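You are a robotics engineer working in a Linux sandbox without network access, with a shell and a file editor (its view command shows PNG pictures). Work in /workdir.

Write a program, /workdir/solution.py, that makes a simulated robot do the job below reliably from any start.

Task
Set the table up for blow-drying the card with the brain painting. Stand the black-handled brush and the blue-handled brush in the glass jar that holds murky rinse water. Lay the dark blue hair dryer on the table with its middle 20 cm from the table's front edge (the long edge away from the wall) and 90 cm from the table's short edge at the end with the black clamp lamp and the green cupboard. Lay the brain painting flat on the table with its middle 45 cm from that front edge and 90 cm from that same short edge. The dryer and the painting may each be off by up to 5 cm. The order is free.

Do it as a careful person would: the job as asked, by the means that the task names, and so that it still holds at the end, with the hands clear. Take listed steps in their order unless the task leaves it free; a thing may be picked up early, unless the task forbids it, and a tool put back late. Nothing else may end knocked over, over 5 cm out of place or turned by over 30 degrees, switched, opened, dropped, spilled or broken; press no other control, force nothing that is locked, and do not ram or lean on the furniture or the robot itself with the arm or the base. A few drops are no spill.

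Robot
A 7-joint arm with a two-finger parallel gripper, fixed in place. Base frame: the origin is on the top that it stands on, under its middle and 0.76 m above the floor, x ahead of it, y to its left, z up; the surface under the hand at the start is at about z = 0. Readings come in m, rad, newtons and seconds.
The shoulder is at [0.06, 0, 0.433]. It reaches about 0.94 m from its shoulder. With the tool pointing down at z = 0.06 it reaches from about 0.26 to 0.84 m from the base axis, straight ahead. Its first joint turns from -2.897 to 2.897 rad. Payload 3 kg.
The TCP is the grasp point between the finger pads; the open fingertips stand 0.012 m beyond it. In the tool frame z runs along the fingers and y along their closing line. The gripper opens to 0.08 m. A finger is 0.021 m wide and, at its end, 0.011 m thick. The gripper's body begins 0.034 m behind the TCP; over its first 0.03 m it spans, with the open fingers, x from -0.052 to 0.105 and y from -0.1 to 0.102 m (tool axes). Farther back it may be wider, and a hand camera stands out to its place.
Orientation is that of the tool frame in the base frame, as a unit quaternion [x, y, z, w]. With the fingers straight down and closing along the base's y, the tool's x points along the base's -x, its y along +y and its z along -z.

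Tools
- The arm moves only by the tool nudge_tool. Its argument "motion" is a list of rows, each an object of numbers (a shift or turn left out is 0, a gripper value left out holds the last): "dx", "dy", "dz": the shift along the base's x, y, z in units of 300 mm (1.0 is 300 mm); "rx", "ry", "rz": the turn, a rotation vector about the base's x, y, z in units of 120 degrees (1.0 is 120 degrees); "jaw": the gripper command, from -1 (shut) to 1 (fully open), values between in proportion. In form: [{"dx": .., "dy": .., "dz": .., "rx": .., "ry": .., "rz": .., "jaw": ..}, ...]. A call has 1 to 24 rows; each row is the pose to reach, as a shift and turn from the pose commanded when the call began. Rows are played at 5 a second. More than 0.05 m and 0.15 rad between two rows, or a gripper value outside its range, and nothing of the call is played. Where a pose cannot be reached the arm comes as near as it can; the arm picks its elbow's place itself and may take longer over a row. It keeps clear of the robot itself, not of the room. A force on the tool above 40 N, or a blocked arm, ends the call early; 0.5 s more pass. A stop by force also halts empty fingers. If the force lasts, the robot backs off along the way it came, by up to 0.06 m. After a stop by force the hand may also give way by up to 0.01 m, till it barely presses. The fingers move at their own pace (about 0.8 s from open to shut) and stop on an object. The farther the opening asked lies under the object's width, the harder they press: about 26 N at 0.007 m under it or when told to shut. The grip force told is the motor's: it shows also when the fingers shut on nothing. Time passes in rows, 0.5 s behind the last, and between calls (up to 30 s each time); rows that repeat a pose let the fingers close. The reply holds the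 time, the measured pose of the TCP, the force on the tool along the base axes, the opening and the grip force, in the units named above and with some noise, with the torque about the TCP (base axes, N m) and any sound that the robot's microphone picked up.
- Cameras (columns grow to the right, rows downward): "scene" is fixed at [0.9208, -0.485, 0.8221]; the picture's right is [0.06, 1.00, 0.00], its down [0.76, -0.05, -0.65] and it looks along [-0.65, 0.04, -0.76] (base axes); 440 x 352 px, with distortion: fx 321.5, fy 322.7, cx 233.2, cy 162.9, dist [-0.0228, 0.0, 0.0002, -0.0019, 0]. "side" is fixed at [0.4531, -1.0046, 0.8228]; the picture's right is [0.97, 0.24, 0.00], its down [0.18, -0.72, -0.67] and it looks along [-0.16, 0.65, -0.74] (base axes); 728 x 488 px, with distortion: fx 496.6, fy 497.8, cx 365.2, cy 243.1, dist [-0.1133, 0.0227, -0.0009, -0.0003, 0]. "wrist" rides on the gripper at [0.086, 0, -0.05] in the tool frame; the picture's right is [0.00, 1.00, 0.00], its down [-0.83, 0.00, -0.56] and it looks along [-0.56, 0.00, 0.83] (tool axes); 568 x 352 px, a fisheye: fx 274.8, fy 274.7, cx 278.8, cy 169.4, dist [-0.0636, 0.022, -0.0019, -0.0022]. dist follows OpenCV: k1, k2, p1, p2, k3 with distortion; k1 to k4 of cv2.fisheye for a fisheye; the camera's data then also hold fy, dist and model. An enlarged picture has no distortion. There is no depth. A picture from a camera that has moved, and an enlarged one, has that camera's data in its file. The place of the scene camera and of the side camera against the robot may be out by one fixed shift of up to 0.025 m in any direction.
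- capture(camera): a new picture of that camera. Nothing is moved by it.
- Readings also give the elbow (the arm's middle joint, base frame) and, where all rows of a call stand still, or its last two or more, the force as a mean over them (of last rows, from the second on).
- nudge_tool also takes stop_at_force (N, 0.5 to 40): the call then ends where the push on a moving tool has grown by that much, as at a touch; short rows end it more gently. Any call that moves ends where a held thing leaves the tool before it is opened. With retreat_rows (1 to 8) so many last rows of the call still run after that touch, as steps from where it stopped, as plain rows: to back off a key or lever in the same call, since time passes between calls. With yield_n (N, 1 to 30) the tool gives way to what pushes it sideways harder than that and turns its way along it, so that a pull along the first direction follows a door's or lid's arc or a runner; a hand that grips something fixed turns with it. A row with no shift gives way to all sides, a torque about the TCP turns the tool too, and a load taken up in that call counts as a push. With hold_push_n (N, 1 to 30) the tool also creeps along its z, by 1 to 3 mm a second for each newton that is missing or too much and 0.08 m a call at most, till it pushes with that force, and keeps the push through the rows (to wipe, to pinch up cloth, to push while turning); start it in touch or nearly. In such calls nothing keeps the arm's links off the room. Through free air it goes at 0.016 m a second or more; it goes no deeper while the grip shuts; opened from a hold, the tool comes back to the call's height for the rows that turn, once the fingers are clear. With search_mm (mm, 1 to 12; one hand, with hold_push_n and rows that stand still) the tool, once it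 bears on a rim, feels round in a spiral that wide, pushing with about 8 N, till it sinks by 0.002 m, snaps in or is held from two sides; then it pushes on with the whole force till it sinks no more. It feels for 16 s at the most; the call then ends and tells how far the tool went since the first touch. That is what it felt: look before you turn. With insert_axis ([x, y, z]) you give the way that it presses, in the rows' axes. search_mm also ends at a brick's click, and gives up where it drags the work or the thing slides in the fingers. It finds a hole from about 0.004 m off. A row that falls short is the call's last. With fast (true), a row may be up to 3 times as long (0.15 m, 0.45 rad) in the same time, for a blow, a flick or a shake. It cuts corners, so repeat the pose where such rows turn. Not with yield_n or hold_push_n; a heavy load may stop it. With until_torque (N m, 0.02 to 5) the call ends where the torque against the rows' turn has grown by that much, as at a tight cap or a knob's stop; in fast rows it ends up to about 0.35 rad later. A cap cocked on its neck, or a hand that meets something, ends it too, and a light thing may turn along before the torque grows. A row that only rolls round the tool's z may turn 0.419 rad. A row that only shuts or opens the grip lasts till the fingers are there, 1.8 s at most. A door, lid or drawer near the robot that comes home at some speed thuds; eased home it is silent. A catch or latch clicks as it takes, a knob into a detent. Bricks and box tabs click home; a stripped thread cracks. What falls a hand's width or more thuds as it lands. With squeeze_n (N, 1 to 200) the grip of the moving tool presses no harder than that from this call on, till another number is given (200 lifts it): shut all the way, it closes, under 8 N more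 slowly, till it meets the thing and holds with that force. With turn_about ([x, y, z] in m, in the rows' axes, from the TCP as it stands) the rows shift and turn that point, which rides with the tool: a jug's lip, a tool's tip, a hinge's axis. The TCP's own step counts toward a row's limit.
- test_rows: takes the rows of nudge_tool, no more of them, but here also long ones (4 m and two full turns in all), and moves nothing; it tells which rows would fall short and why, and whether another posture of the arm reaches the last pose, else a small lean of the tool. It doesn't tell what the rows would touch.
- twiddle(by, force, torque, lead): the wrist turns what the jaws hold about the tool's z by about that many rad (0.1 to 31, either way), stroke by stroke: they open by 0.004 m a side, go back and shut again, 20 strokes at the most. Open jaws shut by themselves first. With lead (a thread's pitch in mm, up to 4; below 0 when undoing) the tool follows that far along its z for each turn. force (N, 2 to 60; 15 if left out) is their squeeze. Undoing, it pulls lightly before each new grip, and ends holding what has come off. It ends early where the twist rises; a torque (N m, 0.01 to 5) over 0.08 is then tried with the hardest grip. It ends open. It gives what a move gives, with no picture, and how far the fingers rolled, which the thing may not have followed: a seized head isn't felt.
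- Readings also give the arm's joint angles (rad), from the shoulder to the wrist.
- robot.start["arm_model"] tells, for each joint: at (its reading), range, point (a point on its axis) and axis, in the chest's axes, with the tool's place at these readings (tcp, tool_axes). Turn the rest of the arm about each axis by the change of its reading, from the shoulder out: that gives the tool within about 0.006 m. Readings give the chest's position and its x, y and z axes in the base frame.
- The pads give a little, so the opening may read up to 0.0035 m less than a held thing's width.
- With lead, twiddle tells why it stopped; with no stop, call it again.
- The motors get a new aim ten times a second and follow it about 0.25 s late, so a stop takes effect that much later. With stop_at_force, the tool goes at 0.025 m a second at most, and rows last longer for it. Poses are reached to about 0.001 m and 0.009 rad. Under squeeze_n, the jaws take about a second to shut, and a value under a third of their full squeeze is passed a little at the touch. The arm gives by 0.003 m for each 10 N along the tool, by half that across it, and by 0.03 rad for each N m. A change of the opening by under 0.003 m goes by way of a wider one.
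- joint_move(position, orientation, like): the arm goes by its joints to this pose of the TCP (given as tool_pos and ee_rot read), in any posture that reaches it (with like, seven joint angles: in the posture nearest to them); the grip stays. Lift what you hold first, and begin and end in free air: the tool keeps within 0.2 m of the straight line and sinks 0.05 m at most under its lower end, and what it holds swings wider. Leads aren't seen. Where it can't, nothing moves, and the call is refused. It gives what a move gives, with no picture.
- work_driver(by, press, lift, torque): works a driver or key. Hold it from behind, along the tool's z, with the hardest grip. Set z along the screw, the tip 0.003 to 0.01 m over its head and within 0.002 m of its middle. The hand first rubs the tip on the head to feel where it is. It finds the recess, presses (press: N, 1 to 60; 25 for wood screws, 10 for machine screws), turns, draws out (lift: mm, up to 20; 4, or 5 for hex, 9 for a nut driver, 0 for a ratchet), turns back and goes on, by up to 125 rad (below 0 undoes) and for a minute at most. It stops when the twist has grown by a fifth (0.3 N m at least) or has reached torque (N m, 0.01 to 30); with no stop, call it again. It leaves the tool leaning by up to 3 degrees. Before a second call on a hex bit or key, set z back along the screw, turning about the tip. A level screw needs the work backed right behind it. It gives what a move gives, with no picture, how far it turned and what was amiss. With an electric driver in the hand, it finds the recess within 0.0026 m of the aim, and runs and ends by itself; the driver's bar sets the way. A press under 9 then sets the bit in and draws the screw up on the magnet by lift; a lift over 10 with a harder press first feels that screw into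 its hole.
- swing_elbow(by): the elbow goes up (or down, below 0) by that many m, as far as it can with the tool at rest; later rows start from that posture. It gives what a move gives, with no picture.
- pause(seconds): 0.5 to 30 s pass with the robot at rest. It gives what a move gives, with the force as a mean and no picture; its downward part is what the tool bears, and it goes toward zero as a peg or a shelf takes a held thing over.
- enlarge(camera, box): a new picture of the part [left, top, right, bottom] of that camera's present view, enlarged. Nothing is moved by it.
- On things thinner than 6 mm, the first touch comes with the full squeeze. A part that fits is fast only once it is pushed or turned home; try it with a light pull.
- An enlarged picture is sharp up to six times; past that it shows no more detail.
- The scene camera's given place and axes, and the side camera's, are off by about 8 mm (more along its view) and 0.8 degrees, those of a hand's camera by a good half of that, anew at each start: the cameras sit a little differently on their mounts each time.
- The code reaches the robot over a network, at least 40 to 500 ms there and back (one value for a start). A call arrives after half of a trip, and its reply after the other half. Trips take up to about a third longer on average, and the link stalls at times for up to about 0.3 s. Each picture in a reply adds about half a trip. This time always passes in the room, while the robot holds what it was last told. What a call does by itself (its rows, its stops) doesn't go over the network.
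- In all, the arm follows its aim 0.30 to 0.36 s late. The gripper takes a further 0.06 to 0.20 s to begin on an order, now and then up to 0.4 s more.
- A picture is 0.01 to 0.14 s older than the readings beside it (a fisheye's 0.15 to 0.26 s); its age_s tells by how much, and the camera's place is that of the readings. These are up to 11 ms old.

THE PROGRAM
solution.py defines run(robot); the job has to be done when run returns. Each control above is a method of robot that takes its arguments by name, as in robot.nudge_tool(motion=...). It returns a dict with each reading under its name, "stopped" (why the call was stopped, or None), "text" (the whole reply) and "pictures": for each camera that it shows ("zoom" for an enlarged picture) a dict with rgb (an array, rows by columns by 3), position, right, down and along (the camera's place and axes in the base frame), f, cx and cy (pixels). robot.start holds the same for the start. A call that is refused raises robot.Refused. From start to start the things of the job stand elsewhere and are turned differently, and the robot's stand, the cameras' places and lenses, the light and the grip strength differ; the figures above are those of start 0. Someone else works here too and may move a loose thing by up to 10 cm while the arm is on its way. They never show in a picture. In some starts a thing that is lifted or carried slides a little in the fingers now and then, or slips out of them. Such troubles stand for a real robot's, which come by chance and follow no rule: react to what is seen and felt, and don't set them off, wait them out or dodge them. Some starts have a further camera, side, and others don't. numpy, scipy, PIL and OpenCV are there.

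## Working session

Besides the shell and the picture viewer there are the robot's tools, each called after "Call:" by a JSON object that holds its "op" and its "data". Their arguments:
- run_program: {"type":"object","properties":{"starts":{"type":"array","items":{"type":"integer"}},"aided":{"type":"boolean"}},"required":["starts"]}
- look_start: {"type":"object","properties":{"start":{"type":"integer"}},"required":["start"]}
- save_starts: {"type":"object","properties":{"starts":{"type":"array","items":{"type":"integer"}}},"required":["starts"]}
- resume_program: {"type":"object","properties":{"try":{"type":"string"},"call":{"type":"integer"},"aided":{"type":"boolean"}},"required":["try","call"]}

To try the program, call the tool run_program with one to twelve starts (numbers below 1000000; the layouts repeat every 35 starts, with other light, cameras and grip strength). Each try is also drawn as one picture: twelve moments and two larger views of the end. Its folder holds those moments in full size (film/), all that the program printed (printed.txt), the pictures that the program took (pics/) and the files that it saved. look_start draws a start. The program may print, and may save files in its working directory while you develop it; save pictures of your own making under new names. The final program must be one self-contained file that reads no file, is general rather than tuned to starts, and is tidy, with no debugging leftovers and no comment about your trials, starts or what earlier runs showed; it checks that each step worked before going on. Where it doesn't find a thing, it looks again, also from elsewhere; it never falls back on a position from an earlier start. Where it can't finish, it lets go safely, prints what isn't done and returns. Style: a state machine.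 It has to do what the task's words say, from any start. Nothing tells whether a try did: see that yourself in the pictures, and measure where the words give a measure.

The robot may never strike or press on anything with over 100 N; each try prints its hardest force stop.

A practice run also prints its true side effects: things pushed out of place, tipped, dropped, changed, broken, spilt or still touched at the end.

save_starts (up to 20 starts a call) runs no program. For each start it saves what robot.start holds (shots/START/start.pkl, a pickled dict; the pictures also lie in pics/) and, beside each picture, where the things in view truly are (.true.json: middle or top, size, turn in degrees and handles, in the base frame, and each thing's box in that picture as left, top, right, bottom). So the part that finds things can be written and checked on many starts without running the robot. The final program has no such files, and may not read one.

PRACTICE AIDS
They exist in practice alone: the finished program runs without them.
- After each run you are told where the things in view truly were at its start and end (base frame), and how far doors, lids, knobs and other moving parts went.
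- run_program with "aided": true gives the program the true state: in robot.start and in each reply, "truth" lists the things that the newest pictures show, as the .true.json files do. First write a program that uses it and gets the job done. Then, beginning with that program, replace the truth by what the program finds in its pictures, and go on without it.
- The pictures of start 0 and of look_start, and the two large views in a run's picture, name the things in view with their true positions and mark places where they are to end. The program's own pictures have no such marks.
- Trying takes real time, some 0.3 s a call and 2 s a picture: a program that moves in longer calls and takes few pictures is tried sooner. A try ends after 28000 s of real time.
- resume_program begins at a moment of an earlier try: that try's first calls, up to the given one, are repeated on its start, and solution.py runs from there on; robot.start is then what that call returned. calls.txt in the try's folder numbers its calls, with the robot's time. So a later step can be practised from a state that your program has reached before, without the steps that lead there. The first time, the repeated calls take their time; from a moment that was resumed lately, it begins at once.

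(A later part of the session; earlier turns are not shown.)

```bash
cd /workdir; cat dev/sight.py | head -420
```

```text
import itertools
from dataclasses import dataclass, replace
from enum import Enum, auto
from functools import partial

import cv2
import numpy as np
from scipy.optimize import least_squares
from scipy.spatial.distance import cdist
from scipy.spatial.transform import Rotation

UP = np.array([0.0, 0.0, 1.0])
FLAT = np.array([1.0, 1.0, 0.0])
CIRCLE = np.radians(np.arange(0, 360, 15))
WOOD = np.array([125.0, 95.0, 71.0])
UNSEEN = -1000.0


def heading(angle):
    return np.stack([np.cos(angle), np.sin(angle), np.zeros_like(angle, float)], -1)


def about_z(angle):
    ahead = heading(angle)
    return np.stack([ahead, np.cross(UP, ahead), np.broadcast_to(UP, ahead.shape)], -1)


def unit(vector):
    return vector / np.linalg.norm(vector, axis=-1, keepdims=True)


def wrap(angle):
    return (angle + np.pi) % (2 * np.pi) - np.pi


def span(half, step):
    return np.arange(-round(half / step), round(half / step) + 1) * step


def plane(centre, yaw, half_length, half_width, step):
    """Points of a level grid: columns run along the yaw, rows across it."""
    return (centre + span(half_length, step)[None, :, None] * heading(yaw)
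            + span(half_width, step)[:, None, None] * heading(yaw + np.pi / 2))


class View:
    """A picture, balanced on the colour of the wood, and the camera that took it."""

    def __init__(self, picture, error=np.zeros(6)):
        """The error of the camera's pose is a shift and a turn in its own axes."""
        self.lens = picture
        axes = np.array([picture[key] for key in ("right", "down", "along")], float)
        self.place = picture["position"] + error[:3] @ axes
        self.axes = Rotation.from_rotvec(error[3:]).as_matrix() @ axes
        rgb = picture["rgb"].astype(np.float32)
        red, green, blue = np.moveaxis(rgb, -1, 0)
        wood = (red > 1.1 * green) & (green > 1.1 * blue) & (red > 50)
        gain = WOOD / np.median(rgb[wood], 0) if wood.mean() > 0.1 else 1.0
        self.rgb = (rgb * gain).astype(np.float32)

    def hide(self, points, limit=1.3):
        """Blank out the convex hull of the points."""
        pixels = self.pixels(points, limit)
        if (pixels != UNSEEN).all():
            cv2.fillConvexPoly(self.rgb, cv2.convexHull(pixels.astype(np.int32)), (np.nan,) * 3)

    def hide_own_hand(self, position, rotation, opening):
        outline = np.array([(x, opening / 2 + y, z) for x in (-0.013, 0.013) for y, z in (
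            (-0.003, 0.015), (0.014, 0.015), (-0.003, -0.04), (0.03, -0.014), (0.04, -0.04))])
        palm = np.array([(x, y, z) for x in (-0.02, 0.02) for y in (0.0, 0.05, 0.11) for z in (-0.032, -0.06)])
        for part, side in itertools.product((outline, palm), (1, -1)):
            self.hide(position + (part * [1, side, 1]) @ rotation.T, limit=np.pi)

    def hide_spheres(self, spheres):
        for centre, radius in zip(spheres[:, :3], spheres[:, 3]):
            ray = unit(centre - self.place)
            across = unit(np.cross(ray, self.axes[0]))
            self.hide(centre + radius * heading(CIRCLE) @ [across, np.cross(ray, across), ray])

    def pixels(self, points, limit=1.0):
        x, y, z = np.moveaxis((points - self.place) @ self.axes.T, -1, 0)
        lens, k = self.lens, self.lens.get("dist")
        radius = np.hypot(x, y) + 1e-9
        angle = np.arctan2(radius, z)
        if lens.get("model") == "fisheye":
            square = angle ** 2
            scale = angle * (1 + square * (k[0] + square * (k[1] + square * (k[2] + square * k[3])))) / radius
            a, b = x * scale, y * scale
        else:
            a, b = x / np.maximum(z, 0.01), y / np.maximum(z, 0.01)
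            if k is not None:
                square = np.minimum(a * a + b * b, 2.0)
                scale = 1 + square * (k[0] + square * (k[1] + square * k[4]))
                a, b = (a * scale + 2 * k[2] * a * b + k[3] * (square + 2 * a * a),
                        b * scale + 2 * k[3] * a * b + k[2] * (square + 2 * b * b))
        pixels = np.stack([lens["cx"] + lens["f"] * a, lens["cy"] + lens.get("fy", lens["f"]) * b], -1)
        pixels[angle > limit] = UNSEEN
        return pixels.astype(np.float32)

    def sample(self, image, points):
        """The values of an image, laid over the picture, at a table of points; NaN where they are not in it."""
        return cv2.remap(image, self.pixels(points), None, cv2.INTER_LINEAR, borderValue=(np.nan,) * 3)

    def colours(self, points):
        return self.sample(self.rgb, points)


def shade(colours):
    """Logarithmic brightness, zero for bare wood."""
    return np.log((colours.mean(-1) + 15) / (WOOD.mean() + 15)).astype(np.float32)


def smooth(image, sigma):
    """Gaussian blur that leaves out, and keeps, the unseen pixels."""
    seen = np.isfinite(image).astype(np.float32)
    blurred = cv2.GaussianBlur(np.nan_to_num(image), (0, 0), sigma) / (cv2.GaussianBlur(seen, (0, 0), sigma) + 1e-6)
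    return np.where(seen > 0, blurred, np.nan).astype(np.float32)


def camera_error(views, centre, trusted=()):
    """The error of pose, common to the views, that best makes the table's stains coincide in all and trusted ones."""
    step, half = 0.002, 0.45
    grid = plane(centre, 0.0, half, half, step)
    everyone = [*views, *trusted]
    maps = [shade(view.colours(grid)) for view in everyone]
    inside = [cv2.erode(np.isfinite(image).astype(np.uint8), np.ones((25, 25))) for image in maps]
    maps = [np.nan_to_num(128 + 400 * (smooth(image, 1) - smooth(image, 6)), nan=128).clip(0, 255).astype(np.uint8)
            for image in maps]
    matches = []
    for a, b in itertools.combinations(range(len(everyone)), 2):
        marks = cv2.goodFeaturesToTrack(maps[a], 150, 0.02, 10, mask=inside[a] & inside[b])
        if a >= len(views) or marks is None:
            continue
        found, tracked, residue = cv2.calcOpticalFlowPyrLK(maps[a], maps[b], marks, None, winSize=(21, 21), maxLevel=3)
        good = (tracked[:, 0] > 0) & (residue[:, 0] < 13) & (np.linalg.norm(found - marks, axis=-1)[:, 0] < 30)
        matches += [((a, b), np.column_stack([pair * step, [0, 0]])) for pair in np.hstack([marks, found])[good]]
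    if len(matches) < 60:
        return None
    seen_by, stains = (np.array(column) for column in zip(*matches))
    places, axes = (np.array([getattr(view, name) for view in everyone])[seen_by] for name in ("place", "axes"))
    rays = np.einsum("npij,npj->npi", axes, grid[0, 0] + stains - places)
    suspect = seen_by[..., None] < len(views)

    def gaps(error):
        origin = places + suspect * (error[:3] @ axes)
        ray = np.einsum("npi,npij->npj", np.where(suspect, rays @ Rotation.from_rotvec(error[3:]).as_matrix(), rays), axes)
        hit = origin - ray * (origin[..., 2:] / ray[..., 2:])
        return np.append((hit[:, 0] - hit[:, 1])[:, :2], 0.1 * error)

    fit = least_squares(gaps, np.zeros(6))
    for scale in (0.01, 0.003, 0.001):
        fit = least_squares(gaps, fit.x, loss="cauchy", f_scale=scale)
    return fit.x if np.median(np.abs(fit.fun)) < 0.001 else None


def ramp(value, zero, one):
    return np.clip((value - zero) / (one - zero), 0.0, 1.0)


def average(values, axis=-1, unseen=0.0):
    """Mean of the seen values; `unseen` where there are none."""
    seen = np.isfinite(values).sum(axis)
    return np.where(seen > 0, np.nansum(values, axis) / np.maximum(seen, 1), unseen)


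class Chart:
    """Values laid out on a level grid."""

    def __init__(self, area, height, step):
        centre, self.yaw, half_length, half_width = area
        self.step = step
        self.grid = plane(centre * FLAT + height * UP, self.yaw, half_length, half_width, step)
        self.map = np.full(self.grid.shape[:2], np.nan, np.float32)

    def paint(self, views, feature):
        """Fill the chart with a feature of the views' colours; near and steep views count most."""
        total, weights = 0.0, 0.0
        for view in views:
            values = feature(view.colours(self.grid))
            rays = view.place - self.grid
            weight = np.isfinite(values) * (view.lens["f"] * rays[..., 2] ** 2 / np.linalg.norm(rays, axis=-1) ** 3) ** 2
            total, weights = total + weight * np.nan_to_num(values), weights + weight
        self.map[weights > 0] = (total / (weights + 1e-9))[weights > 0]
        return self

    def under(self, poses, x, y, unseen=0.0):
        """The values at the points (x, y) of a thing's own frame, for each of its poses (x, y, yaw)."""
        origin = (poses[:, :2] - self.grid[0, 0, :2]) @ about_z(self.yaw)[:2, :2]
        turn = np.exp(1j * (poses[:, 2:] - self.yaw))
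        at = ((origin[:, :1] + 1j * origin[:, 1:] + turn * (x + 1j * y)) / self.step).astype(np.complex64)
        values = cv2.remap(self.map, at.real.copy(), at.imag.copy(), cv2.INTER_LINEAR, borderValue=np.nan)
        return np.where(np.isnan(values), np.float32(unseen), values)

    def ridge(self, poses, x):
        """How far the values on a thing's axis stand out from those a brush's width to either side."""
        left, right = (self.under(poses, x, side) for side in (-0.008, 0.008))
        return self.under(poses, x, 0.0) - 0.7 * np.maximum(left, right) - 0.3 * np.minimum(left, right)


@dataclass
class Sighting:
    place: np.ndarray
    yaw: float
    score: float
    side: int = 1


def best_fit(score, trials, steps):
    """The best of the trials, refined on ever finer grids, and its score."""
    scores = np.concatenate([score(trials[i:i + 8000]) for i in range(0, len(trials), 8000)])
    best = trials[np.argsort(-scores)[:20]]
    steps = np.array(list(itertools.product((0, -1, 1), repeat=len(steps)))) * steps
    for scale in (1, 1, 0.5, 0.5, 0.25, 0.25, 0.12):
        trials = best[:, None] + scale * steps
        scores = score(trials.reshape(-1, best.shape[1])).reshape(len(best), -1)
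        best = trials[np.arange(len(best)), scores.argmax(1)]
    return best[scores.max(1).argmax()], scores.max()


def best_pose(score, seeds, yaws, shift, turn, least):
    """The pose on the table that scores best, if it scores at least so much."""
    if not len(seeds):
        return None
    poses = np.column_stack([np.repeat(seeds, len(yaws), 0), np.tile(yaws, len(seeds))])
    (x, y, yaw), best = best_fit(score, poses, (shift, shift, turn))
    return Sighting(np.array([x, y, 0.0]), wrap(yaw), best) if best >= least else None


@dataclass(frozen=True)
class Brush:
    """A brush's ends are measured towards its bristles, from a point of its handle just behind the ferrule."""
    name: str
    butt: float
    tip: float
    blue: bool

    @property
    def length(self):
        return self.tip - self.butt

    def resembles(self, tint):
        return ramp(tint, 0.1, 0.5) if self.blue else ramp(tint, 0.5, 0.15)


BRUSHES = (Brush("blue-handled brush", -0.099, 0.069, True), Brush("black-handled brush", -0.129, 0.063, False))
FERRULE = (0.015, 0.049)
BARREL_X = np.array([-0.113, -0.08, -0.05, -0.03, -0.01, 0.01, 0.03, 0.08, 0.105, 0.12])
BARREL_RADIUS = np.array([0.019, 0.0225, 0.026, 0.03, 0.036, 0.0405, 0.043, 0.045, 0.043, 0.03])
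BARREL_HEIGHT = 0.0445
DRYER_HANDLE = np.array([[0.047, -0.03, -0.004], [0.068, -0.145, -0.03]])
JAR_RADIUS, JAR_MOUTH, JAR_HEIGHT, WATER_HEIGHT = 0.04, 0.035, 0.105, 0.057
CARD_SIDE = 0.10


def lacquer(colours):
    """Black or navy lacquer, with its lettering and highlights rubbed out; shadows on the wood stay brown."""
    plain = cv2.morphologyEx(np.nan_to_num(colours, nan=255.0), cv2.MORPH_OPEN, np.ones((5, 5)))
    red, blue = plain[..., 0], plain[..., 2]
    return ramp(red + 2.2 * np.maximum(red - blue, 0), 115, 65) + 0 * colours[..., 0]


def navy(colours):
    red, green, blue = np.moveaxis(colours, -1, 0)
    return ramp(blue - np.maximum(red, green), 3, 14)


def metal(colours):
    red, green, blue = np.moveaxis(colours, -1, 0)
    return ramp(blue, 72, 115) * ramp(np.abs(red - blue - 12), 40, 25)


def find_brush(views, area, brush):
    """A dark handle of the brush's colour, a bright ferrule and dark bristles in one line; unlike the cord, it ends."""
    dark, blue, bright, dim = (Chart(area, 0.004, 0.00125).paint(views, feature) for feature in (
        lacquer, navy, metal, lambda colours: ramp(colours[..., 1], 85, 50)))
    shaft = np.linspace(brush.butt + 0.008, FERRULE[0] - 0.003, 16)
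    lettering = (shaft > -0.06) & (shaft < -0.01)
    arc = np.exp(1j * np.linspace(-1.1, 1.1, 9))

    def match(poses):
        handle = dark.ridge(poses, shaft)
        handle[:, lettering] = np.maximum(handle[:, lettering], bright.ridge(poses, shaft[lettering]))
        whole = dark.under(poses, shaft[~lettering], 0.0).mean(1)
        ferrule = bright.ridge(poses, np.linspace(FERRULE[0] + 0.002, FERRULE[1] - 0.002, 6)).mean(1)
        bristles = dim.under(poses, np.linspace(FERRULE[1] + 0.004, brush.tip - 0.006, 2), 0.0).mean(1)
        beyond = np.min([np.ptp(dark.under(poses, brush.butt - reach * arc.real, reach * arc.imag), 1)
                         for reach in (0.01, 0.018, 0.026)], 0)
        colour = brush.resembles(blue.under(poses, shaft[2:], 0.0).mean(1))
        if len(poses)==1: find_brush.info=[int(100*v[0]) for v in (handle.mean(1),whole,ferrule,bristles,beyond,colour)]
        return (colour * whole * handle.mean(1).clip(0) ** 0.8 * ferrule.clip(0) ** 0.5 * (0.5 + 0.5 * bristles)
                * (1 - (0.2 if brush.blue else 0.6) * ramp(beyond, 0.25, 0.6)))

    lines = (dark.map - smooth(dark.map, 5) > 0.2) & (dark.map > 0.6)
    seeds = dark.grid[::3, ::3, :2][lines[::3, ::3]]
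    return best_pose(match, seeds, np.radians(np.arange(0, 360, 4)), 0.002, 0.03, least=0.42)


def find_cord(views, area):
    """Points along the long, thin, black things on the table."""
    dark = Chart(area, 0.005, 0.002).paint(views, lambda colours: ramp(colours.max(-1), 75, 45))
    thin = cv2.morphologyEx(np.nan_to_num(dark.map), cv2.MORPH_TOPHAT, cv2.getStructuringElement(cv2.MORPH_ELLIPSE, (9, 9)))
    ends = np.round(9 * heading(CIRCLE[:12])[:, :2]).astype(int)
    strokes = [cv2.line(np.zeros((19, 19), np.uint8), (9 + end).tolist(), (9 - end).tolist(), 1) for end in ends]
    lines = np.max([cv2.morphologyEx(thin, cv2.MORPH_OPEN, stroke) for stroke in strokes], 0) > 0.45
    _, labels, boxes, _ = cv2.connectedComponentsWithStats(cv2.dilate(lines.astype(np.uint8), np.ones((3, 3))))
    lines &= np.hypot(boxes[:, 2], boxes[:, 3])[labels] * dark.step > 0.075
    return dark.grid[::2, ::2][lines[::2, ::2]]


def on_and_beside(view, image, rows):
    """An image's values at straight rows of points in space, and a brush's width to their sides."""
    across = 0.007 * unit(np.cross(rows[:, -1] - rows[:, 0], rows[:, 0] - view.place))[:, None]
    left, middle, right = (view.sample(image, rows + side * across) for side in (-1, 0, 1))
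    return middle, average(np.array([left, right]), 0)


def find_held(view, grip, axes, brush, ahead):
    """How far a held brush has swung from the first axis towards the second, and how far its tip is from the grip."""
    dark = lacquer(view.rgb)
    x = np.arange(brush.butt - 0.026, FERRULE[1], 0.004)
    handle = (x > brush.butt) & (x < FERRULE[0])

    def match(trials):
        swing, offset, slide = trials.T
        along = (x - brush.tip + ahead + slide[:, None])[..., None] * (heading(swing)[:, None, :2] @ axes)
        on, beside = on_and_beside(view, dark, grip + offset[:, None, None] * axes[1] + along)
        evidence = np.nansum(np.where(handle, 2 * on - beside - 1, (beside - on).clip(None, 0)), 1) / handle.sum()
        return evidence - 0.1 * np.abs(swing) - 0.1 * (offset / 0.006) ** 2 - np.abs(slide)

    trials = itertools.product(span(1.2, 0.03), span(0.006, 0.003), np.arange(0.02, brush.length, 0.008) - ahead)
    (swing, _, slide), score = best_fit(match, np.array(list(trials)), (0.015, 0.0015, 0.004))
    return (swing, ahead + slide) if score > 0.2 else (0.0, ahead)


def find_standing(views, jar, brush):
    """The ends of a handle of the brush's colour that all views show rising out of the jar."""
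    maps = [(view, lacquer(view.rgb), cv2.dilate(np.nan_to_num(navy(view.rgb)), np.ones((3, 3)))) for view in views]

    def axis(trials):
        foot = jar + np.column_stack([trials[:, :2], np.full(len(trials), 0.008)])
        return foot, unit(jar + np.column_stack([trials[:, 2:], np.full(len(trials), JAR_HEIGHT)]) - foot)

    def match(trials):
        foot, direction = axis(trials)
        handles = foot[:, None] + np.linspace(0.08, brush.length - 0.01, 12)[:, None] * direction[:, None]
        on, beside = np.stack([average(np.array(on_and_beside(view, dark, handles))) for view, dark, _ in maps], 1)
        tint = np.median([average(view.sample(blue, handles)) for view, _, blue in maps], 0)
        inside = np.linalg.norm(trials.reshape(-1, 2, 2), axis=-1).max(1) < JAR_MOUTH
        return inside * on.min(0) ** 2 * (on - beside).mean(0) * brush.resembles(tint)

    feet, mouths = (plane(0.0, 0.0, JAR_MOUTH, JAR_MOUTH, step)[..., :2].reshape(-1, 2) for step in (0.011, 0.003))
    trials = np.hstack([np.repeat(feet, len(mouths), 0), np.tile(mouths, (len(feet), 1))])
    best, score = best_fit(match, trials, (0.006, 0.006, 0.002, 0.002))
    (foot,), (direction,) = axis(best[None])
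    return np.array([foot, foot + brush.length * direction]) if score > 0.2 else None


def find_dryer(views, area):
    """The middle of the dryer's barrel, its yaw from nozzle to rear, and the side that its handle is on."""
    def plastic(colours):
        red, _, blue = np.moveaxis(smooth(colours, 0.6), -1, 0)
        return ramp(red, 100, 60) * ramp(blue - 0.75 * red, -2, 2)

    dark = Chart(area, BARREL_HEIGHT, 0.002).paint(views, plastic)
    x = np.linspace(-0.11, 0.10, 15)
    radius = np.interp(x, BARREL_X, BARREL_RADIUS)
    grip = DRYER_HANDLE[0] + np.linspace(0.3, 0.95, 6)[:, None] * (DRYER_HANDLE[1] - DRYER_HANDLE[0])

    def outline(margin, side):
        ends = np.array([-0.012, 0.0, 0.012])
        return (np.concatenate([x, x, grip[:, 0] - 0.015 - margin, grip[:, 0] + 0.015 + margin,
                                [BARREL_X[0] - margin] * 3, [BARREL_X[-1] + margin] * 3]),
                np.concatenate([radius + margin, -radius - margin, side * grip[:, 1], side * grip[:, 1], ends, ends]))

    def match(poses, side):
        inside = sum(dark.under(poses, *outline(-margin, side), unseen=0.3) for margin in (0.003, 0.011))
        outside = sum(dark.under(poses, *outline(margin, side), unseen=0.3) for margin in (0.003, 0.011))
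        return (inside - outside).mean(1) / 2

    seeds = dark.grid[::3, ::3, :2][smooth(dark.map, 8)[::3, ::3] > 0.85]
    yaws = np.radians(np.arange(0, 360, 8))
    found = {side: best_pose(lambda poses: match(poses, side), seeds, yaws, 0.004, 0.06, least=0.45) for side in (1, -1)}
    return max((replace(sighting, side=side) for side, sighting in found.items() if sighting),
               key=lambda sighting: sighting.score, default=None)


def find_jar(views, area, doubt=0.0):
    """A thin dark rim above opaque olive water, which may glare; with some doubt if it is off the area's middle."""
    def thin_line(colours):
        level = shade(colours)
        closed = cv2.morphologyEx(np.nan_to_num(level), cv2.MORPH_CLOSE, np.ones((5, 5)))
        return ramp(closed - level, 0.03, 0.3)

    def murk(colours):
        red, green, blue = np.moveaxis(colours + 1, -1, 0)
        return ramp(red / green, 1.29, 1.22) * ramp(green / blue, 1.0, 1.06)

    def murk_or_glare(colours):
        return np.maximum(murk(colours), ramp(colours.min(-1), 190, 220))

    rim = Chart(area, JAR_HEIGHT, 0.0015).paint(views, thin_line)
    surface, bottom = Chart(area, WATER_HEIGHT, 0.003).paint(views, murk_or_glare), Chart(area, 0.015, 0.003).paint(views, murk)
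    ring = np.exp(2j * np.pi * np.arange(36) / 36)

    def circle(chart, poses, radius):
        values = chart.under(poses, radius * ring.real, radius * ring.imag, np.nan)
        return np.nansum(values, 1) / np.maximum(np.isfinite(values).sum(1), 0.7 * len(ring))

    def match(poses):
        within, on, beyond = (circle(rim, poses, JAR_MOUTH + offset) for offset in (-0.005, 0.0, 0.005))
        top, base = (circle(chart, poses, 0.012) + circle(chart, poses, 0.024) for chart in (surface, bottom))
        if len(poses)==1: find_jar.info=[int(100*v[0]) for v in (on,within,beyond,top/2,base/2)]
        trust = 1 - doubt * ramp(np.linalg.norm(poses[:, :2] - area[0][:2], axis=1), 0.01, 0.02)
        return trust * (on - (within + beyond) / 2).clip(0) * ramp(top, 0.0, 1.2) * ramp(base, -0.2, 1.0)

    return best_pose(match, surface.grid[..., :2][smooth(surface.map, 5) > 0.4], np.zeros(1), 0.0015, 0.0, least=0.3)


def find_card(views, area):
    """The beige square with a line drawing in its middle."""
```

```bash
cd /workdir; sed -n 420,480p dev/sight.py; sed -n 1,470p dev/job.py
```

```text
    """The beige square with a line drawing in its middle."""
    def beige(colours):
        red, green, blue = np.moveaxis(cv2.dilate(np.nan_to_num(colours), np.ones((3, 3))) + 1, -1, 0)
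        return ramp(green, 125, 155) * ramp(red / blue, 1.1, 1.2) * ramp(red / green, 1.02, 1.07) + 0 * colours[..., 0]

    paper = Chart(area, 0.001, 0.002).paint(views, beige)
    along = np.linspace(-1, 1, 8, endpoint=False)
    square = np.concatenate([(along + 1j) * 1j ** k for k in range(4)])

    def border(poses, half):
        return paper.under(poses, half * square.real, half * square.imag).mean(1)

    def match(poses):
        inside = np.mean([border(poses, half) for half in (0.015, 0.03, 0.042, CARD_SIDE / 2 - 0.002)], 0)
        return inside - (border(poses, CARD_SIDE / 2 + 0.004) + border(poses, CARD_SIDE / 2 + 0.01)) / 2

    seeds = paper.grid[::2, ::2, :2][smooth(paper.map, 10)[::2, ::2] > 0.3]
    return best_pose(match, seeds, np.radians(np.arange(0, 90, 6)), 0.003, 0.05, least=0.4)


def table_direction(views):
    """The direction from the robot's foot to the dryer, the one large navy thing; roughly along the table."""
    grid = plane(BARREL_HEIGHT * UP, 0.0, 1.15, 1.15, 0.006)
    votes = 0.0
    for view in views:
        red, green, blue = np.moveaxis(view.colours(grid), -1, 0)
        votes += cv2.GaussianBlur(((blue > 1.4 * np.maximum(red, green) + 2) & (blue < 80)).astype(np.float32), (0, 0), 6)
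    votes[np.linalg.norm(grid * FLAT, axis=-1) < 0.33] = 0
    x, y, _ = grid.reshape(-1, 3)[votes.argmax()]
    return np.arctan2(y, x) if votes.max() > 0.1 else None


def find_edge(views, area, turns):
    """The table's edge that runs along the area, with the table to its left.

    On the table all views show the same texture at the same place; beyond the edge, where the floor lies deeper,
    they differ.
    """
    centre, yaw, half_length, half_width = area
    alike, border = (Chart((centre, yaw, half_length + 0.1, half_width + 0.15), 0.0, 0.002) for _ in range(2))
    tones = [np.log(smooth(view.colours(alike.grid), 1.0) + 15) for view in views]
    grain = np.array([np.tanh((tone - smooth(tone, 4)).mean(-1) / 0.03) for tone in tones])
    count, power = np.isfinite(grain).sum(0), np.nansum(grain ** 2, 0)
    shared, total = (cv2.GaussianBlur(image.astype(np.float32), (0, 0), 2)
                     for image in (np.nansum(grain, 0) ** 2 - power, (count - 1) * power))
    steps = np.array([ramp(np.linalg.norm(np.gradient(tone, axis=0), axis=-1), 0.0, 0.04) for tone in tones])
    alike.map[count >= 2] = (shared / (total + 1e-3))[count >= 2]
    border.map[count >= 2] = np.exp(average(np.log(steps + 0.05), 0))[count >= 2]
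    along = span(half_length, 0.01)
    x, depth = (axis.ravel() for axis in np.meshgrid(along, np.arange(0.008, 0.06, 0.01)))

    def match(poses):
        sides = np.nan_to_num(alike.under(poses, x, depth, np.nan) - alike.under(poses, x, -depth, np.nan)).mean(1)
        return sides * border.under(poses, along, 0.0).mean(1)

    seeds = (centre + span(half_width, 0.002)[:, None] * heading(yaw + np.pi / 2))[:, :2]
    return best_pose(match, seeds, yaw + turns, 0.001, 0.003 * (len(turns) > 1), least=0.2)
from sight import *
# BEGIN
DOWN = np.diag([-1.0, 1.0, -1.0])
CAMERA = np.array([0.086, 0.0, -0.05])
CAMERA_TILT = np.radians(30)
PINCH = np.array([0.0, 0.0, 0.009])
OPEN, BRUSH_OPENING = 0.08, 0.026
FETCH_OPENINGS = (0.018, 0.012, 0.007)
PINCH_ROLL = np.radians(15)
LIMB_RADIUS, EASY_REACH = 0.07, 0.78
HAND = np.array([[(-0.02, -0.103, -0.075), (0.02, 0.103, -0.034)],
                 [(-0.028, -0.1, -0.12), (0.028, 0.1, -0.075)],
                 [(-0.054, -0.03, -0.083), (-0.02, 0.03, -0.047)],
                 [(0.02, -0.014, -0.085), (0.112, 0.014, -0.051)],
                 [(-0.045, -0.045, -0.23), (0.045, 0.045, -0.12)]])
FINGER = np.array([[(-0.0105, 0.0, -0.015), (0.0105, 0.013, 0.012)],
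                   [(-0.0105, 0.0, -0.034), (0.0105, 0.026, -0.015)]])
PLATE = np.array([(-0.19, -0.11, 0.07), (0.125, -0.11, 0.07), (0.125, 0.195, 0.07), (-0.19, 0.195, 0.07)])
NOTHING = np.zeros((0, 4))


class Failure(Exception):
    """A step did not work out."""


def combinations(*ranges):
    return np.array(list(itertools.product(*ranges)), float).T


def tool(yaw, tilt=0.0, flip=0.0, roll=0.0):
    """Tool rotations with the fingers tilted from straight down towards the yaw; the camera trails unless flipped."""
    yaw, tilt, flip, roll = np.broadcast_arrays(yaw, tilt, flip, roll)
    return Rotation.from_euler("ZXY", np.stack([yaw, roll, -tilt], -1)).as_matrix() @ about_z(np.pi * flip) @ DOWN


def spheres(start, end, radius, count):
    """A row of spheres (x, y, z, radius), the form in which all obstacles are kept."""
    return np.column_stack([np.linspace(start, end, count), np.broadcast_to(radius, count)])


def placed(shape, position, rotation):
    """A shape of spheres at a pose, or at each of an array of poses."""
    centres = position[..., None, :] + shape[:, :3] @ np.swapaxes(rotation, -1, -2)
    return np.concatenate([centres, np.broadcast_to(shape[:, 3:], (*centres.shape[:-1], 1))], -1)


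def gap(shapes, obstacles):
    """The least distance of each shape from the obstacles."""
    flat = shapes.reshape(-1, 4)
    distances = (cdist(flat[:, :3], obstacles[:, :3]) - obstacles[:, 3]).min(1, initial=1.0) - flat[:, 3]
    return distances.reshape(shapes.shape[:-1]).min(-1, initial=1.0)


def hand_gap(positions, rotations, boxes, obstacles):
    """The least distance of the hand's boxes from the obstacles, at each pose."""
    local = (obstacles[..., :3] - positions[..., None, :]) @ rotations
    distances = [np.linalg.norm(local - local.clip(low, high), axis=-1) for low, high in boxes]
    return (np.min(distances, 0) - obstacles[..., 3]).min(-1, initial=1.0)


def hand_height(positions, rotations, boxes):
    """The height of the lowest corner of the hand's boxes, at each pose."""
    return positions[:, 2] + (boxes * rotations[:, None, None, 2]).min(2).sum(2).min(1)


def finger_boxes(opening):
    finger = FINGER + [0.0, opening / 2, 0.0]
    return np.concatenate([finger, np.sort(finger * [1, -1, 1], 1)])


def hand_boxes(opening):
    return np.concatenate([HAND, finger_boxes(opening)])


def pinching(spots, rotations, opening):
    """Tool positions with the fingertips on the table, on either side of a brush that lies at the spot."""
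    corners = combinations((-0.008, 0.008), (-opening / 2 - 0.008, opening / 2 + 0.008), [0.013])
    height = -(rotations[..., 2, :] @ corners).min(-1, keepdims=True)
    return spots * FLAT + 0.004 * UP + (height - 0.004) / rotations[..., 2, 2:] * rotations[..., 2]


def looking_over(positions, rotations):
    """Tool positions from which the wrist camera sees the whole of a brush that is to be pinched."""
    return positions + 0.13 * UP + 0.05 * rotations[..., 0] * FLAT


class Kinematics:
    """The arm's model, for arrays of postures."""

    def __init__(self, start):
        model = start["arm_model"]
        chest, frame = np.array(start["chest position"]), np.array(start["chest axes"])
        self.zero = np.array(model["at"])
        self.low, self.high = np.array(model["range"]).T
        self.pivots = chest + model["point"] @ frame
        self.axes = unit(model["axis"] @ frame)
        self.tcp = chest + model["tcp"] @ frame
        self.tool = Rotation.from_matrix((model["tool_axes"] @ frame).T).as_matrix()

    def forward(self, joints):
        rotation, shift = np.tile(np.eye(3), (len(joints), 1, 1)), np.zeros((len(joints), 3))
        pivots, axes = [], []
        for pivot, axis, angle in zip(self.pivots, self.axes, (joints - self.zero).T):
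            pivots.append(rotation @ pivot + shift)
            axes.append(rotation @ axis)
            rotation = rotation @ Rotation.from_rotvec(angle[:, None] * axis).as_matrix()
            shift = pivots[-1] - rotation @ pivot
        return rotation @ self.tcp + shift, rotation @ self.tool, np.stack(pivots, 1), np.stack(axes, 1)

    def solve(self, positions, rotations, joints, steps=30):
        """Postures near the given ones that reach the poses, and whether they do."""
        low, high = self.low + 0.06, self.high - 0.06
        for _ in range(steps):
            at, facing, pivots, axes = self.forward(joints)
            error = np.hstack([positions - at, 0.3 * Rotation.from_matrix(rotations @ facing.mT).as_rotvec()])
            jacobian = np.concatenate([np.cross(axes, at[:, None] - pivots), 0.3 * axes], 2)
            for _ in range(2):
                step = (jacobian @ np.linalg.solve(jacobian.mT @ jacobian + 3e-4 * np.eye(6), error[..., None]))[..., 0]
                jacobian = jacobian * ~((joints <= low) & (step < 0) | (joints >= high) & (step > 0))[..., None]
            joints = np.clip(joints + step / np.maximum(np.abs(step).max(1, keepdims=True) / 0.4, 1), low, high)
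        return joints, np.linalg.norm(error, axis=1) < 0.002

    def seeds(self, positions, rotations, swing):
        """Elbow-up postures that face the poses, with the elbow swung aside."""
        azimuth = np.arctan2(*(positions - self.pivots[0]).T[1::-1])
        yaw = np.arctan2(-rotations[:, 0, 1], rotations[:, 1, 1])
        middle = (self.low[6] + self.high[6]) / 2
        return np.column_stack(np.broadcast_arrays(
            azimuth - 0.8 * swing, 0.4, swing, 1.8, 0.0, 0.8, middle + wrap(azimuth - yaw - middle)))

    def strain(self, joints):
        """A cost for being near a joint's limit, stretched out or swung aside."""
        room = np.minimum(joints - self.low, self.high - joints)
        return 3 * (0.3 - room).clip(0).sum(1) + 2 * (0.8 - joints[:, 3]).clip(0) + 0.3 * np.abs(joints[:, 2])

    def limbs(self, joints):
        """Spheres along the arm, from above the shoulder to the wrist."""
        at, facing, pivots, _ = self.forward(joints)
        centres = np.concatenate([np.linspace(pivots[:, 1], pivots[:, 2], 6)[-2:], np.linspace(pivots[:, 3], pivots[:, 5], 7),
                                  [pivots[:, 6], at - 0.17 * facing[:, :, 2]]]).swapaxes(0, 1)
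        return np.concatenate([centres, np.full((*centres.shape[:2], 1), LIMB_RADIUS)], -1)


class Arm:
    """The robot's motions, with its latest readings."""

    def __init__(self, robot):
        self.robot = robot
        self.read(robot.start)

    def read(self, reply):
        self.position = np.array(reply["tool_pos"])
        self.rotation = Rotation.from_quat(reply["ee_rot"]).as_matrix()
        self.joints = np.array(reply["joint angles"])
        self.opening = reply["opening"]
        self.at_rest = False
        return reply.get("stopped")

    def play(self, position, rotation, step, **options):
        """Move along a straight line; the reason if the motion was stopped."""
        shift, turn = position - self.position, Rotation.from_matrix(rotation @ self.rotation.T).as_rotvec()
        count = int(max(np.linalg.norm(shift) / step, np.linalg.norm(turn) / (4 * step))) + 1
        row = np.concatenate([shift / 0.3, turn / np.radians(120)]) / count
        for done in range(0, count, 22):
            rows = np.minimum(np.arange(1, min(count - done, 22) + 3), min(count - done, 22))[:, None] * row
            motion = [dict(zip(("dx", "dy", "dz", "rx", "ry", "rz"), values)) for values in rows.tolist()]
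            stopped = self.read(self.robot.nudge_tool(motion=motion, **options))
            if stopped:
                return stopped
        return None

    def move(self, position, rotation=None, step=0.03, **options):
        stopped = self.play(position, self.rotation if rotation is None else rotation, step, **options)
        if stopped or np.linalg.norm(position - self.position) > 0.015:
            raise Failure(f"a motion ended early ({stopped or 'out of reach'})")

    def feel(self, position, force, slack, step=0.012):
        """Move gently till the position or a touch; a touch that comes early is felt for a second time."""
        for _ in range(2):
            self.play(position, self.rotation, step, stop_at_force=force)
            if np.linalg.norm(position - self.position) < slack:
                return
        raise Failure("the hand met something on its way")

    def touch_down(self, position):
        """Set the fingertips on the table, which they should meet at the position."""
        if self.position[2] > position[2] + 0.01:
            self.feel(position + 0.007 * UP, 4, 0.004)
        self.feel(position - 0.003 * UP, 3, 0.0055, step=0.0015)

    def swing(self, position, rotation, joints):
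        stopped = self.read(self.robot.joint_move(
            position=position.tolist(), orientation=Rotation.from_matrix(rotation).as_quat().tolist(), like=joints.tolist()))
        if stopped:
            raise Failure(f"a motion ended early ({stopped})")

    def grip(self, opening):
        self.read(self.robot.nudge_tool(motion=[{"jaw": 2 * opening / OPEN - 1}] * 3))

    def settle(self):
        if not self.at_rest:
            self.read(self.robot.pause(seconds=0.5))
        self.at_rest = True


class Eyes:
    """The wrist and scene cameras, corrected by their errors of pose once these are known."""

    def __init__(self, robot, arm):
        self.robot, self.arm = robot, arm
        self.wrist_error = self.scene_error = np.zeros(6)

    def shoot(self, zoom=False):
        """A wrist picture with the hand's state."""
        self.arm.settle()
        if zoom:
            lens = self.robot.start["pictures"]["wrist"]
            box = np.tile([lens["cx"], lens["cy"]], 2) + lens["f"] * np.array([-0.55, -0.55, 0.55, 0.45])
            picture = self.robot.enlarge(camera="wrist", box=box.astype(int).tolist())["pictures"]["zoom"]
        else:
            picture = self.robot.capture(camera="wrist")["pictures"]["wrist"]
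        return picture, self.arm.position, self.arm.rotation, self.arm.opening

    def develop(self, shot):
        view = View(shot[0], self.wrist_error)
        view.hide_own_hand(*shot[1:])
        return view

    def wrist(self, zoom=False):
        return self.develop(self.shoot(zoom))

    def overview(self):
        return View(self.robot.start["pictures"]["scene"], self.scene_error)

    def scene(self, centre, radius):
        """The scene camera's enlarged view of a region, without the hand and its nearer finger."""
        self.arm.settle()
        whole = self.overview()
        pixel, half = whole.pixels(centre[None])[0], whole.lens["f"] * radius / np.linalg.norm(centre - whole.place)
        box = np.concatenate([pixel - half, pixel + half]).clip(0, np.tile(whole.rgb.shape[1::-1], 2))
        reply = self.robot.enlarge(camera="scene", box=box.astype(int).tolist())
        view = View(reply["pictures"]["zoom"], self.scene_error)
        side = np.sign((view.place - self.arm.position) @ self.arm.rotation[:, 1])
        for low, high in np.concatenate([HAND, (FINGER + [0.0, self.arm.opening / 2, 0.0]) * [1, side, 1]]):
            view.hide(self.arm.position + combinations(*zip(low, high)).T @ self.arm.rotation.T)
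        return view


@dataclass
class Table:
    """Its frame runs from the corner at the lamp's end along the front edge (x) and towards the wall (y)."""
    corner: np.ndarray
    yaw: float

    def point(self, local):
        return self.corner + local @ about_z(self.yaw).T

    def local(self, points):
        return (points - self.corner) @ about_z(self.yaw)


DRYER_GOAL, CARD_GOAL = np.array([0.90, 0.20, 0.0]), np.array([0.90, 0.45, 0.0])
DRYER_MIDDLE = np.array([0.0, -0.065, 0.0])
DRYER_GRIP = np.array([-0.033, 0.0, BARREL_HEIGHT])
WALL_SIDE = ((0.85, 0.1), (0.85, 0.27), (0.745, 0.49), (0.745, 0.62), (0.745, 0.75))


def brush_shape(brush, radius):
    return spheres((brush.butt, 0.0, 0.004), (brush.tip, 0.0, 0.004), radius, 32)


def dryer_shape(side):
    x = np.linspace(-0.1, 0.085, 14)
    barrel = spheres((x[0], 0, 0), (x[-1], 0, 0), np.interp(x, BARREL_X, BARREL_RADIUS) + 0.001, len(x))
    return np.vstack([barrel, spheres(*DRYER_HANDLE, 0.02, 7)]) * [1, side, 1, 1] + [0, 0, BARREL_HEIGHT, 0]


class Scene:
    """What has been seen of the table and the things on it; None or absent where a thing has not been found."""

    def __init__(self):
        self.table = self.jar = self.dryer = self.card = None
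        self.lying, self.standing, self.cord = {}, {}, NOTHING

    def fixtures(self):
        """The robot's plate and column, and the lamps and things along the wall."""
        rows = [spheres(a, b, 0.03, 12) for a, b in zip(PLATE, np.roll(PLATE, 1, 0))]
        rows.append(spheres((0.06, 0.0, 0.15), (0.06, 0.0, 0.45), 0.09, 5))
        if self.table:
            rows += [spheres(*self.table.point([(0.2, *row), (1.4, *row)]), 0.1, 16) for row in WALL_SIDE]
        return np.vstack(rows)

    def jar_spheres(self):
        if not self.jar:
            return NOTHING
        rim = np.column_stack([JAR_MOUTH * heading(CIRCLE) + (JAR_HEIGHT - 0.005) * UP, np.full(len(CIRCLE), 0.005)])
        return np.vstack([rim, spheres(0 * UP, 0.07 * UP, JAR_RADIUS, 6)]) + [*self.jar.place, 0]

    def standing_spheres(self):
        return np.vstack([NOTHING, *(spheres(*ends, 0.005, 20) for ends in self.standing.values())])

    def dryer_spheres(self):
        return placed(dryer_shape(self.dryer.side), self.dryer.place, about_z(self.dryer.yaw)) if self.dryer else NOTHING

    def lying_spheres(self, brushes, radius):
        return np.vstack([NOTHING, *(placed(brush_shape(brush, radius), self.lying[brush].place, about_z(self.lying[brush].yaw))
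                                     for brush in brushes)])

    def flat_spheres(self, but=None):
        """The room around the card and the lying brushes."""
        return np.vstack([[*self.card.place, 0.07] if self.card else NOTHING, self.lying_spheres(self.lying.keys() - {but}, 0.04)])

    def touches_cord(self, brush):
        return gap(self.lying_spheres([brush], 0.016), self.cord) < 0

    def obstacles(self, with_dryer=True):
        return np.vstack([self.fixtures(), self.jar_spheres(), self.standing_spheres(),
                          self.dryer_spheres() if with_dryer else NOTHING])

    def dryer_is_placed(self, tolerance):
        if not self.dryer:
            return False
        middle = self.dryer.place + about_z(self.dryer.yaw) @ (self.dryer.side * DRYER_MIDDLE)
        return np.linalg.norm(self.table.local(middle) - DRYER_GOAL) < tolerance

    def card_is_placed(self, tolerance):
        return bool(self.card) and np.linalg.norm(self.table.local(self.card.place) - CARD_GOAL) < tolerance

    def remaining(self, tolerance):
        """The parts of the job that are not seen to be done."""
        parts = {f"the {brush.name} does not stand in the jar": brush in self.standing for brush in BRUSHES}
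        parts["the hair dryer is not at its place"] = self.dryer_is_placed(tolerance)
        parts["the brain painting is not at its place"] = self.card_is_placed(tolerance)
        return [part for part, done in parts.items() if not done]


@dataclass
class Path:
    """Tool poses to pass through, the posture for the first, and the parameters that they were made from."""
    positions: np.ndarray
    rotations: np.ndarray
    joints: np.ndarray
    choice: np.ndarray


@dataclass
class Hold:
    """A brush in the fingers: how far its tip is ahead of them, and in which direction of the tool's frame."""
    brush: Brush
    ahead: float
    direction: np.ndarray

    @property
    def tip(self):
        return PINCH + self.ahead * self.direction

    def spheres(self):
        return spheres(self.tip, self.tip - self.brush.length * self.direction, 0.005, 12)


class Planner:
    """Chooses the cheapest of many candidate motions that the arm can make without touching anything."""

    def __init__(self, kinematics, arm, scene):
        self.kinematics, self.arm, self.scene = kinematics, arm, scene
        self.random = np.random.default_rng(0)
        self.variety = 0.0

    def clearance(self, joints, opening, obstacles):
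        positions, rotations, _, _ = self.kinematics.forward(joints)
        limbs = self.kinematics.limbs(joints)
        return np.min([hand_gap(positions, rotations, hand_boxes(opening), obstacles), gap(limbs, obstacles),
                       hand_height(positions, rotations, HAND) + 0.003, limbs[..., 2].min(1) - LIMB_RADIUS], 0)

    def best_path(self, choices, costs, positions, rotations, opening, obstacles, margin=0.008):
        """The positions and rotations are lists of waypoints, each with one entry per candidate."""
        positions, rotations = np.stack(positions, 1), np.stack(rotations, 1)
        costs = costs + self.variety * self.random.random(len(costs))
        order = np.argsort(costs)[:min(np.isfinite(costs).sum(), 2400)]
        best, lowest = None, np.inf
        for begin in range(0, len(order), 120):
            if costs[order[begin]] + 1 > lowest:
                break
            index, swing = combinations(order[begin:begin + 120], (0.0, -0.7, 0.7))
            index = index.astype(int)
            seeds = self.kinematics.seeds(positions[index, 0], rotations[index, 0], swing)
            first = joints = self.kinematics.solve(positions[index, 0], rotations[index, 0], seeds)[0]
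            strain = np.zeros(len(index))
            for k in range(positions.shape[1]):
                joints, reached = self.kinematics.solve(positions[index, k], rotations[index, k], joints, steps=8)
                free = reached & (self.clearance(joints, opening, obstacles) > margin)
                strain = np.maximum(strain, self.kinematics.strain(joints))
                index, first, joints, strain = index[free], first[free], joints[free], strain[free]
                if not len(index):
                    break
            else:
                total = costs[index] + strain + 0.15 * np.linalg.norm(first - self.arm.joints, axis=1)
                if total.min() < lowest:
                    lowest, pick = total.min(), index[total.argmin()]
                    best = Path(positions[pick], rotations[pick], first[total.argmin()], choices[:, pick])
        return best

    def route(self, goal, load):
        """Postures from the present one to the goal, in a line that bulges away from obstacles if it has to."""
        line = np.linspace(self.arm.joints, goal, 17)
        positions, rotations, _, _ = self.kinematics.forward(line)
        bulge = np.sqrt(np.sin(np.linspace(0, np.pi, len(line))))[:, None]
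        detours = combinations((0, -0.08, 0.08, -0.16, 0.16), (0, -0.08, 0.08, -0.16, 0.16), (0, 0.06, 0.12, 0.2, -0.06)).T
        obstacles = self.scene.obstacles()
        best, widest = None, 0.005
        for detour in sorted(detours, key=np.linalg.norm):
            joints = self.kinematics.solve(positions + bulge * detour, rotations, line, steps=8)[0] if detour.any() else line
            at, facing, _, _ = self.kinematics.forward(joints)
            carried = placed(load, at, facing)
            room = np.min([self.clearance(joints, self.arm.opening, obstacles), gap(carried, obstacles),
                           hand_height(at, facing, hand_boxes(OPEN)) - 0.06,
                           carried[..., 2].min(1, initial=1.0) - 0.05], 0)
            if len(load):
                room = np.minimum(room, self.scene.table.local(carried[..., :3].mean(1))[:, 1] + 0.02)
            if room[1:-1].min() > widest:
                widest = room[1:-1].min()
                stride = int(np.clip(14 / (np.abs(goal - line[0]).max() + 0.01), 2, 4 if detour.any() else 16))
                best = joints[stride:-1:stride]
            if best is not None and widest > min(0.04, room[0], room[-1]) - 0.005:
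                break
        if best is None:
            raise Failure("there is no free way for the arm")
        return best

    def viewpoint(self, spot, distance, yaws, slant):
        """A pose from which the wrist camera looks at the spot, about that far off the vertical."""
        yaw, off = choices = combinations(yaws, np.radians([0, -15, 15, -30, 30]))
        sight = heading(yaw) * np.sin(slant + off)[:, None] - UP * np.cos(slant + off)[:, None]
        rotations = tool(yaw, slant + off - CAMERA_TILT)
        positions = spot - distance * sight - rotations @ CAMERA
        return self.best_path(choices, 4 * np.abs(off), [positions], [rotations], OPEN, self.scene.obstacles(), 0.04)

    def snagging(self, positions, rotations, opening):
        """A cost for fingers that come near the dryer's cord."""
        return 5 * ramp(hand_gap(positions, rotations, finger_boxes(opening), self.scene.cord), 0.006, 0.0)

    def brush_grasp(self, brush, with_dryer=True):
        """A pen grip near the butt, so that the bristles can reach the bottom of the jar."""
        seen = self.scene.lying[brush]
        flip, tilt, skew, reach = choices = combinations(
            (0, 1), np.radians([10, 18, 0]), np.radians([0, -15, 15]), (0.036, 0.045, 0.056, 0.07))
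        rotations = tool(seen.yaw + skew, tilt, flip)
        spots = seen.place + (brush.butt + reach)[:, None] * heading(seen.yaw)
        grasps = pinching(spots, rotations, BRUSH_OPENING)
        costs = (6 * np.abs(tilt - np.radians(8)) + 4 * np.abs(skew) + 40 * np.abs(reach - 0.25 * brush.length)
                 + self.snagging(grasps, rotations, BRUSH_OPENING))
        positions = [looking_over(grasps, rotations), *(grasps + rise * UP for rise in (0.13, 0.08, 0.04, 0.0))]
        return self.best_path(choices, costs, positions, [rotations] * 5, BRUSH_OPENING, self.scene.obstacles(with_dryer))

    def brush_draws(self, brush):
        """The best shifts of a lying brush towards the robot and clear of the cord, and their costs."""
        scene, seen = self.scene, self.scene.lying[brush]
        way, distance = combinations(CIRCLE[::2], (0.05, 0.09, 0.13, 0.17))
        shifts = distance[:, None] * heading(seen.yaw + way)
        swept = placed(brush_shape(brush, 0.01), seen.place + np.linspace(0, shifts, 6, axis=1), about_z(seen.yaw))
        room = gap(swept, np.vstack([scene.obstacles(), scene.flat_spheres(but=brush)]))
        slack = gap(swept, scene.cord)
        across = scene.table.local(swept[:, -1, :, :3])[..., 1]
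        free = ((room[:, 1:].min(1) > np.minimum(0.0, room[:, 0])) & (slack[:, -1] > 0.01)
                & (across.min(1) > 0.03) & (across.max(1) < 0.55))
        reach = np.linalg.norm(swept[:, -1, 0, :3] - self.kinematics.pivots[0], axis=1)
        costs = (6 * distance + 30 * (reach - 0.84).clip(0) + ramp(slack[:, -1], 0.03, 0.01)
                 + 3 * ramp(slack[:, 1:], 0.005, 0.0).mean(1) * np.abs(np.sin(way)))
        best = np.flatnonzero(free)[np.argsort(costs[free])[:10]]
        return costs[best], shifts[best]
```

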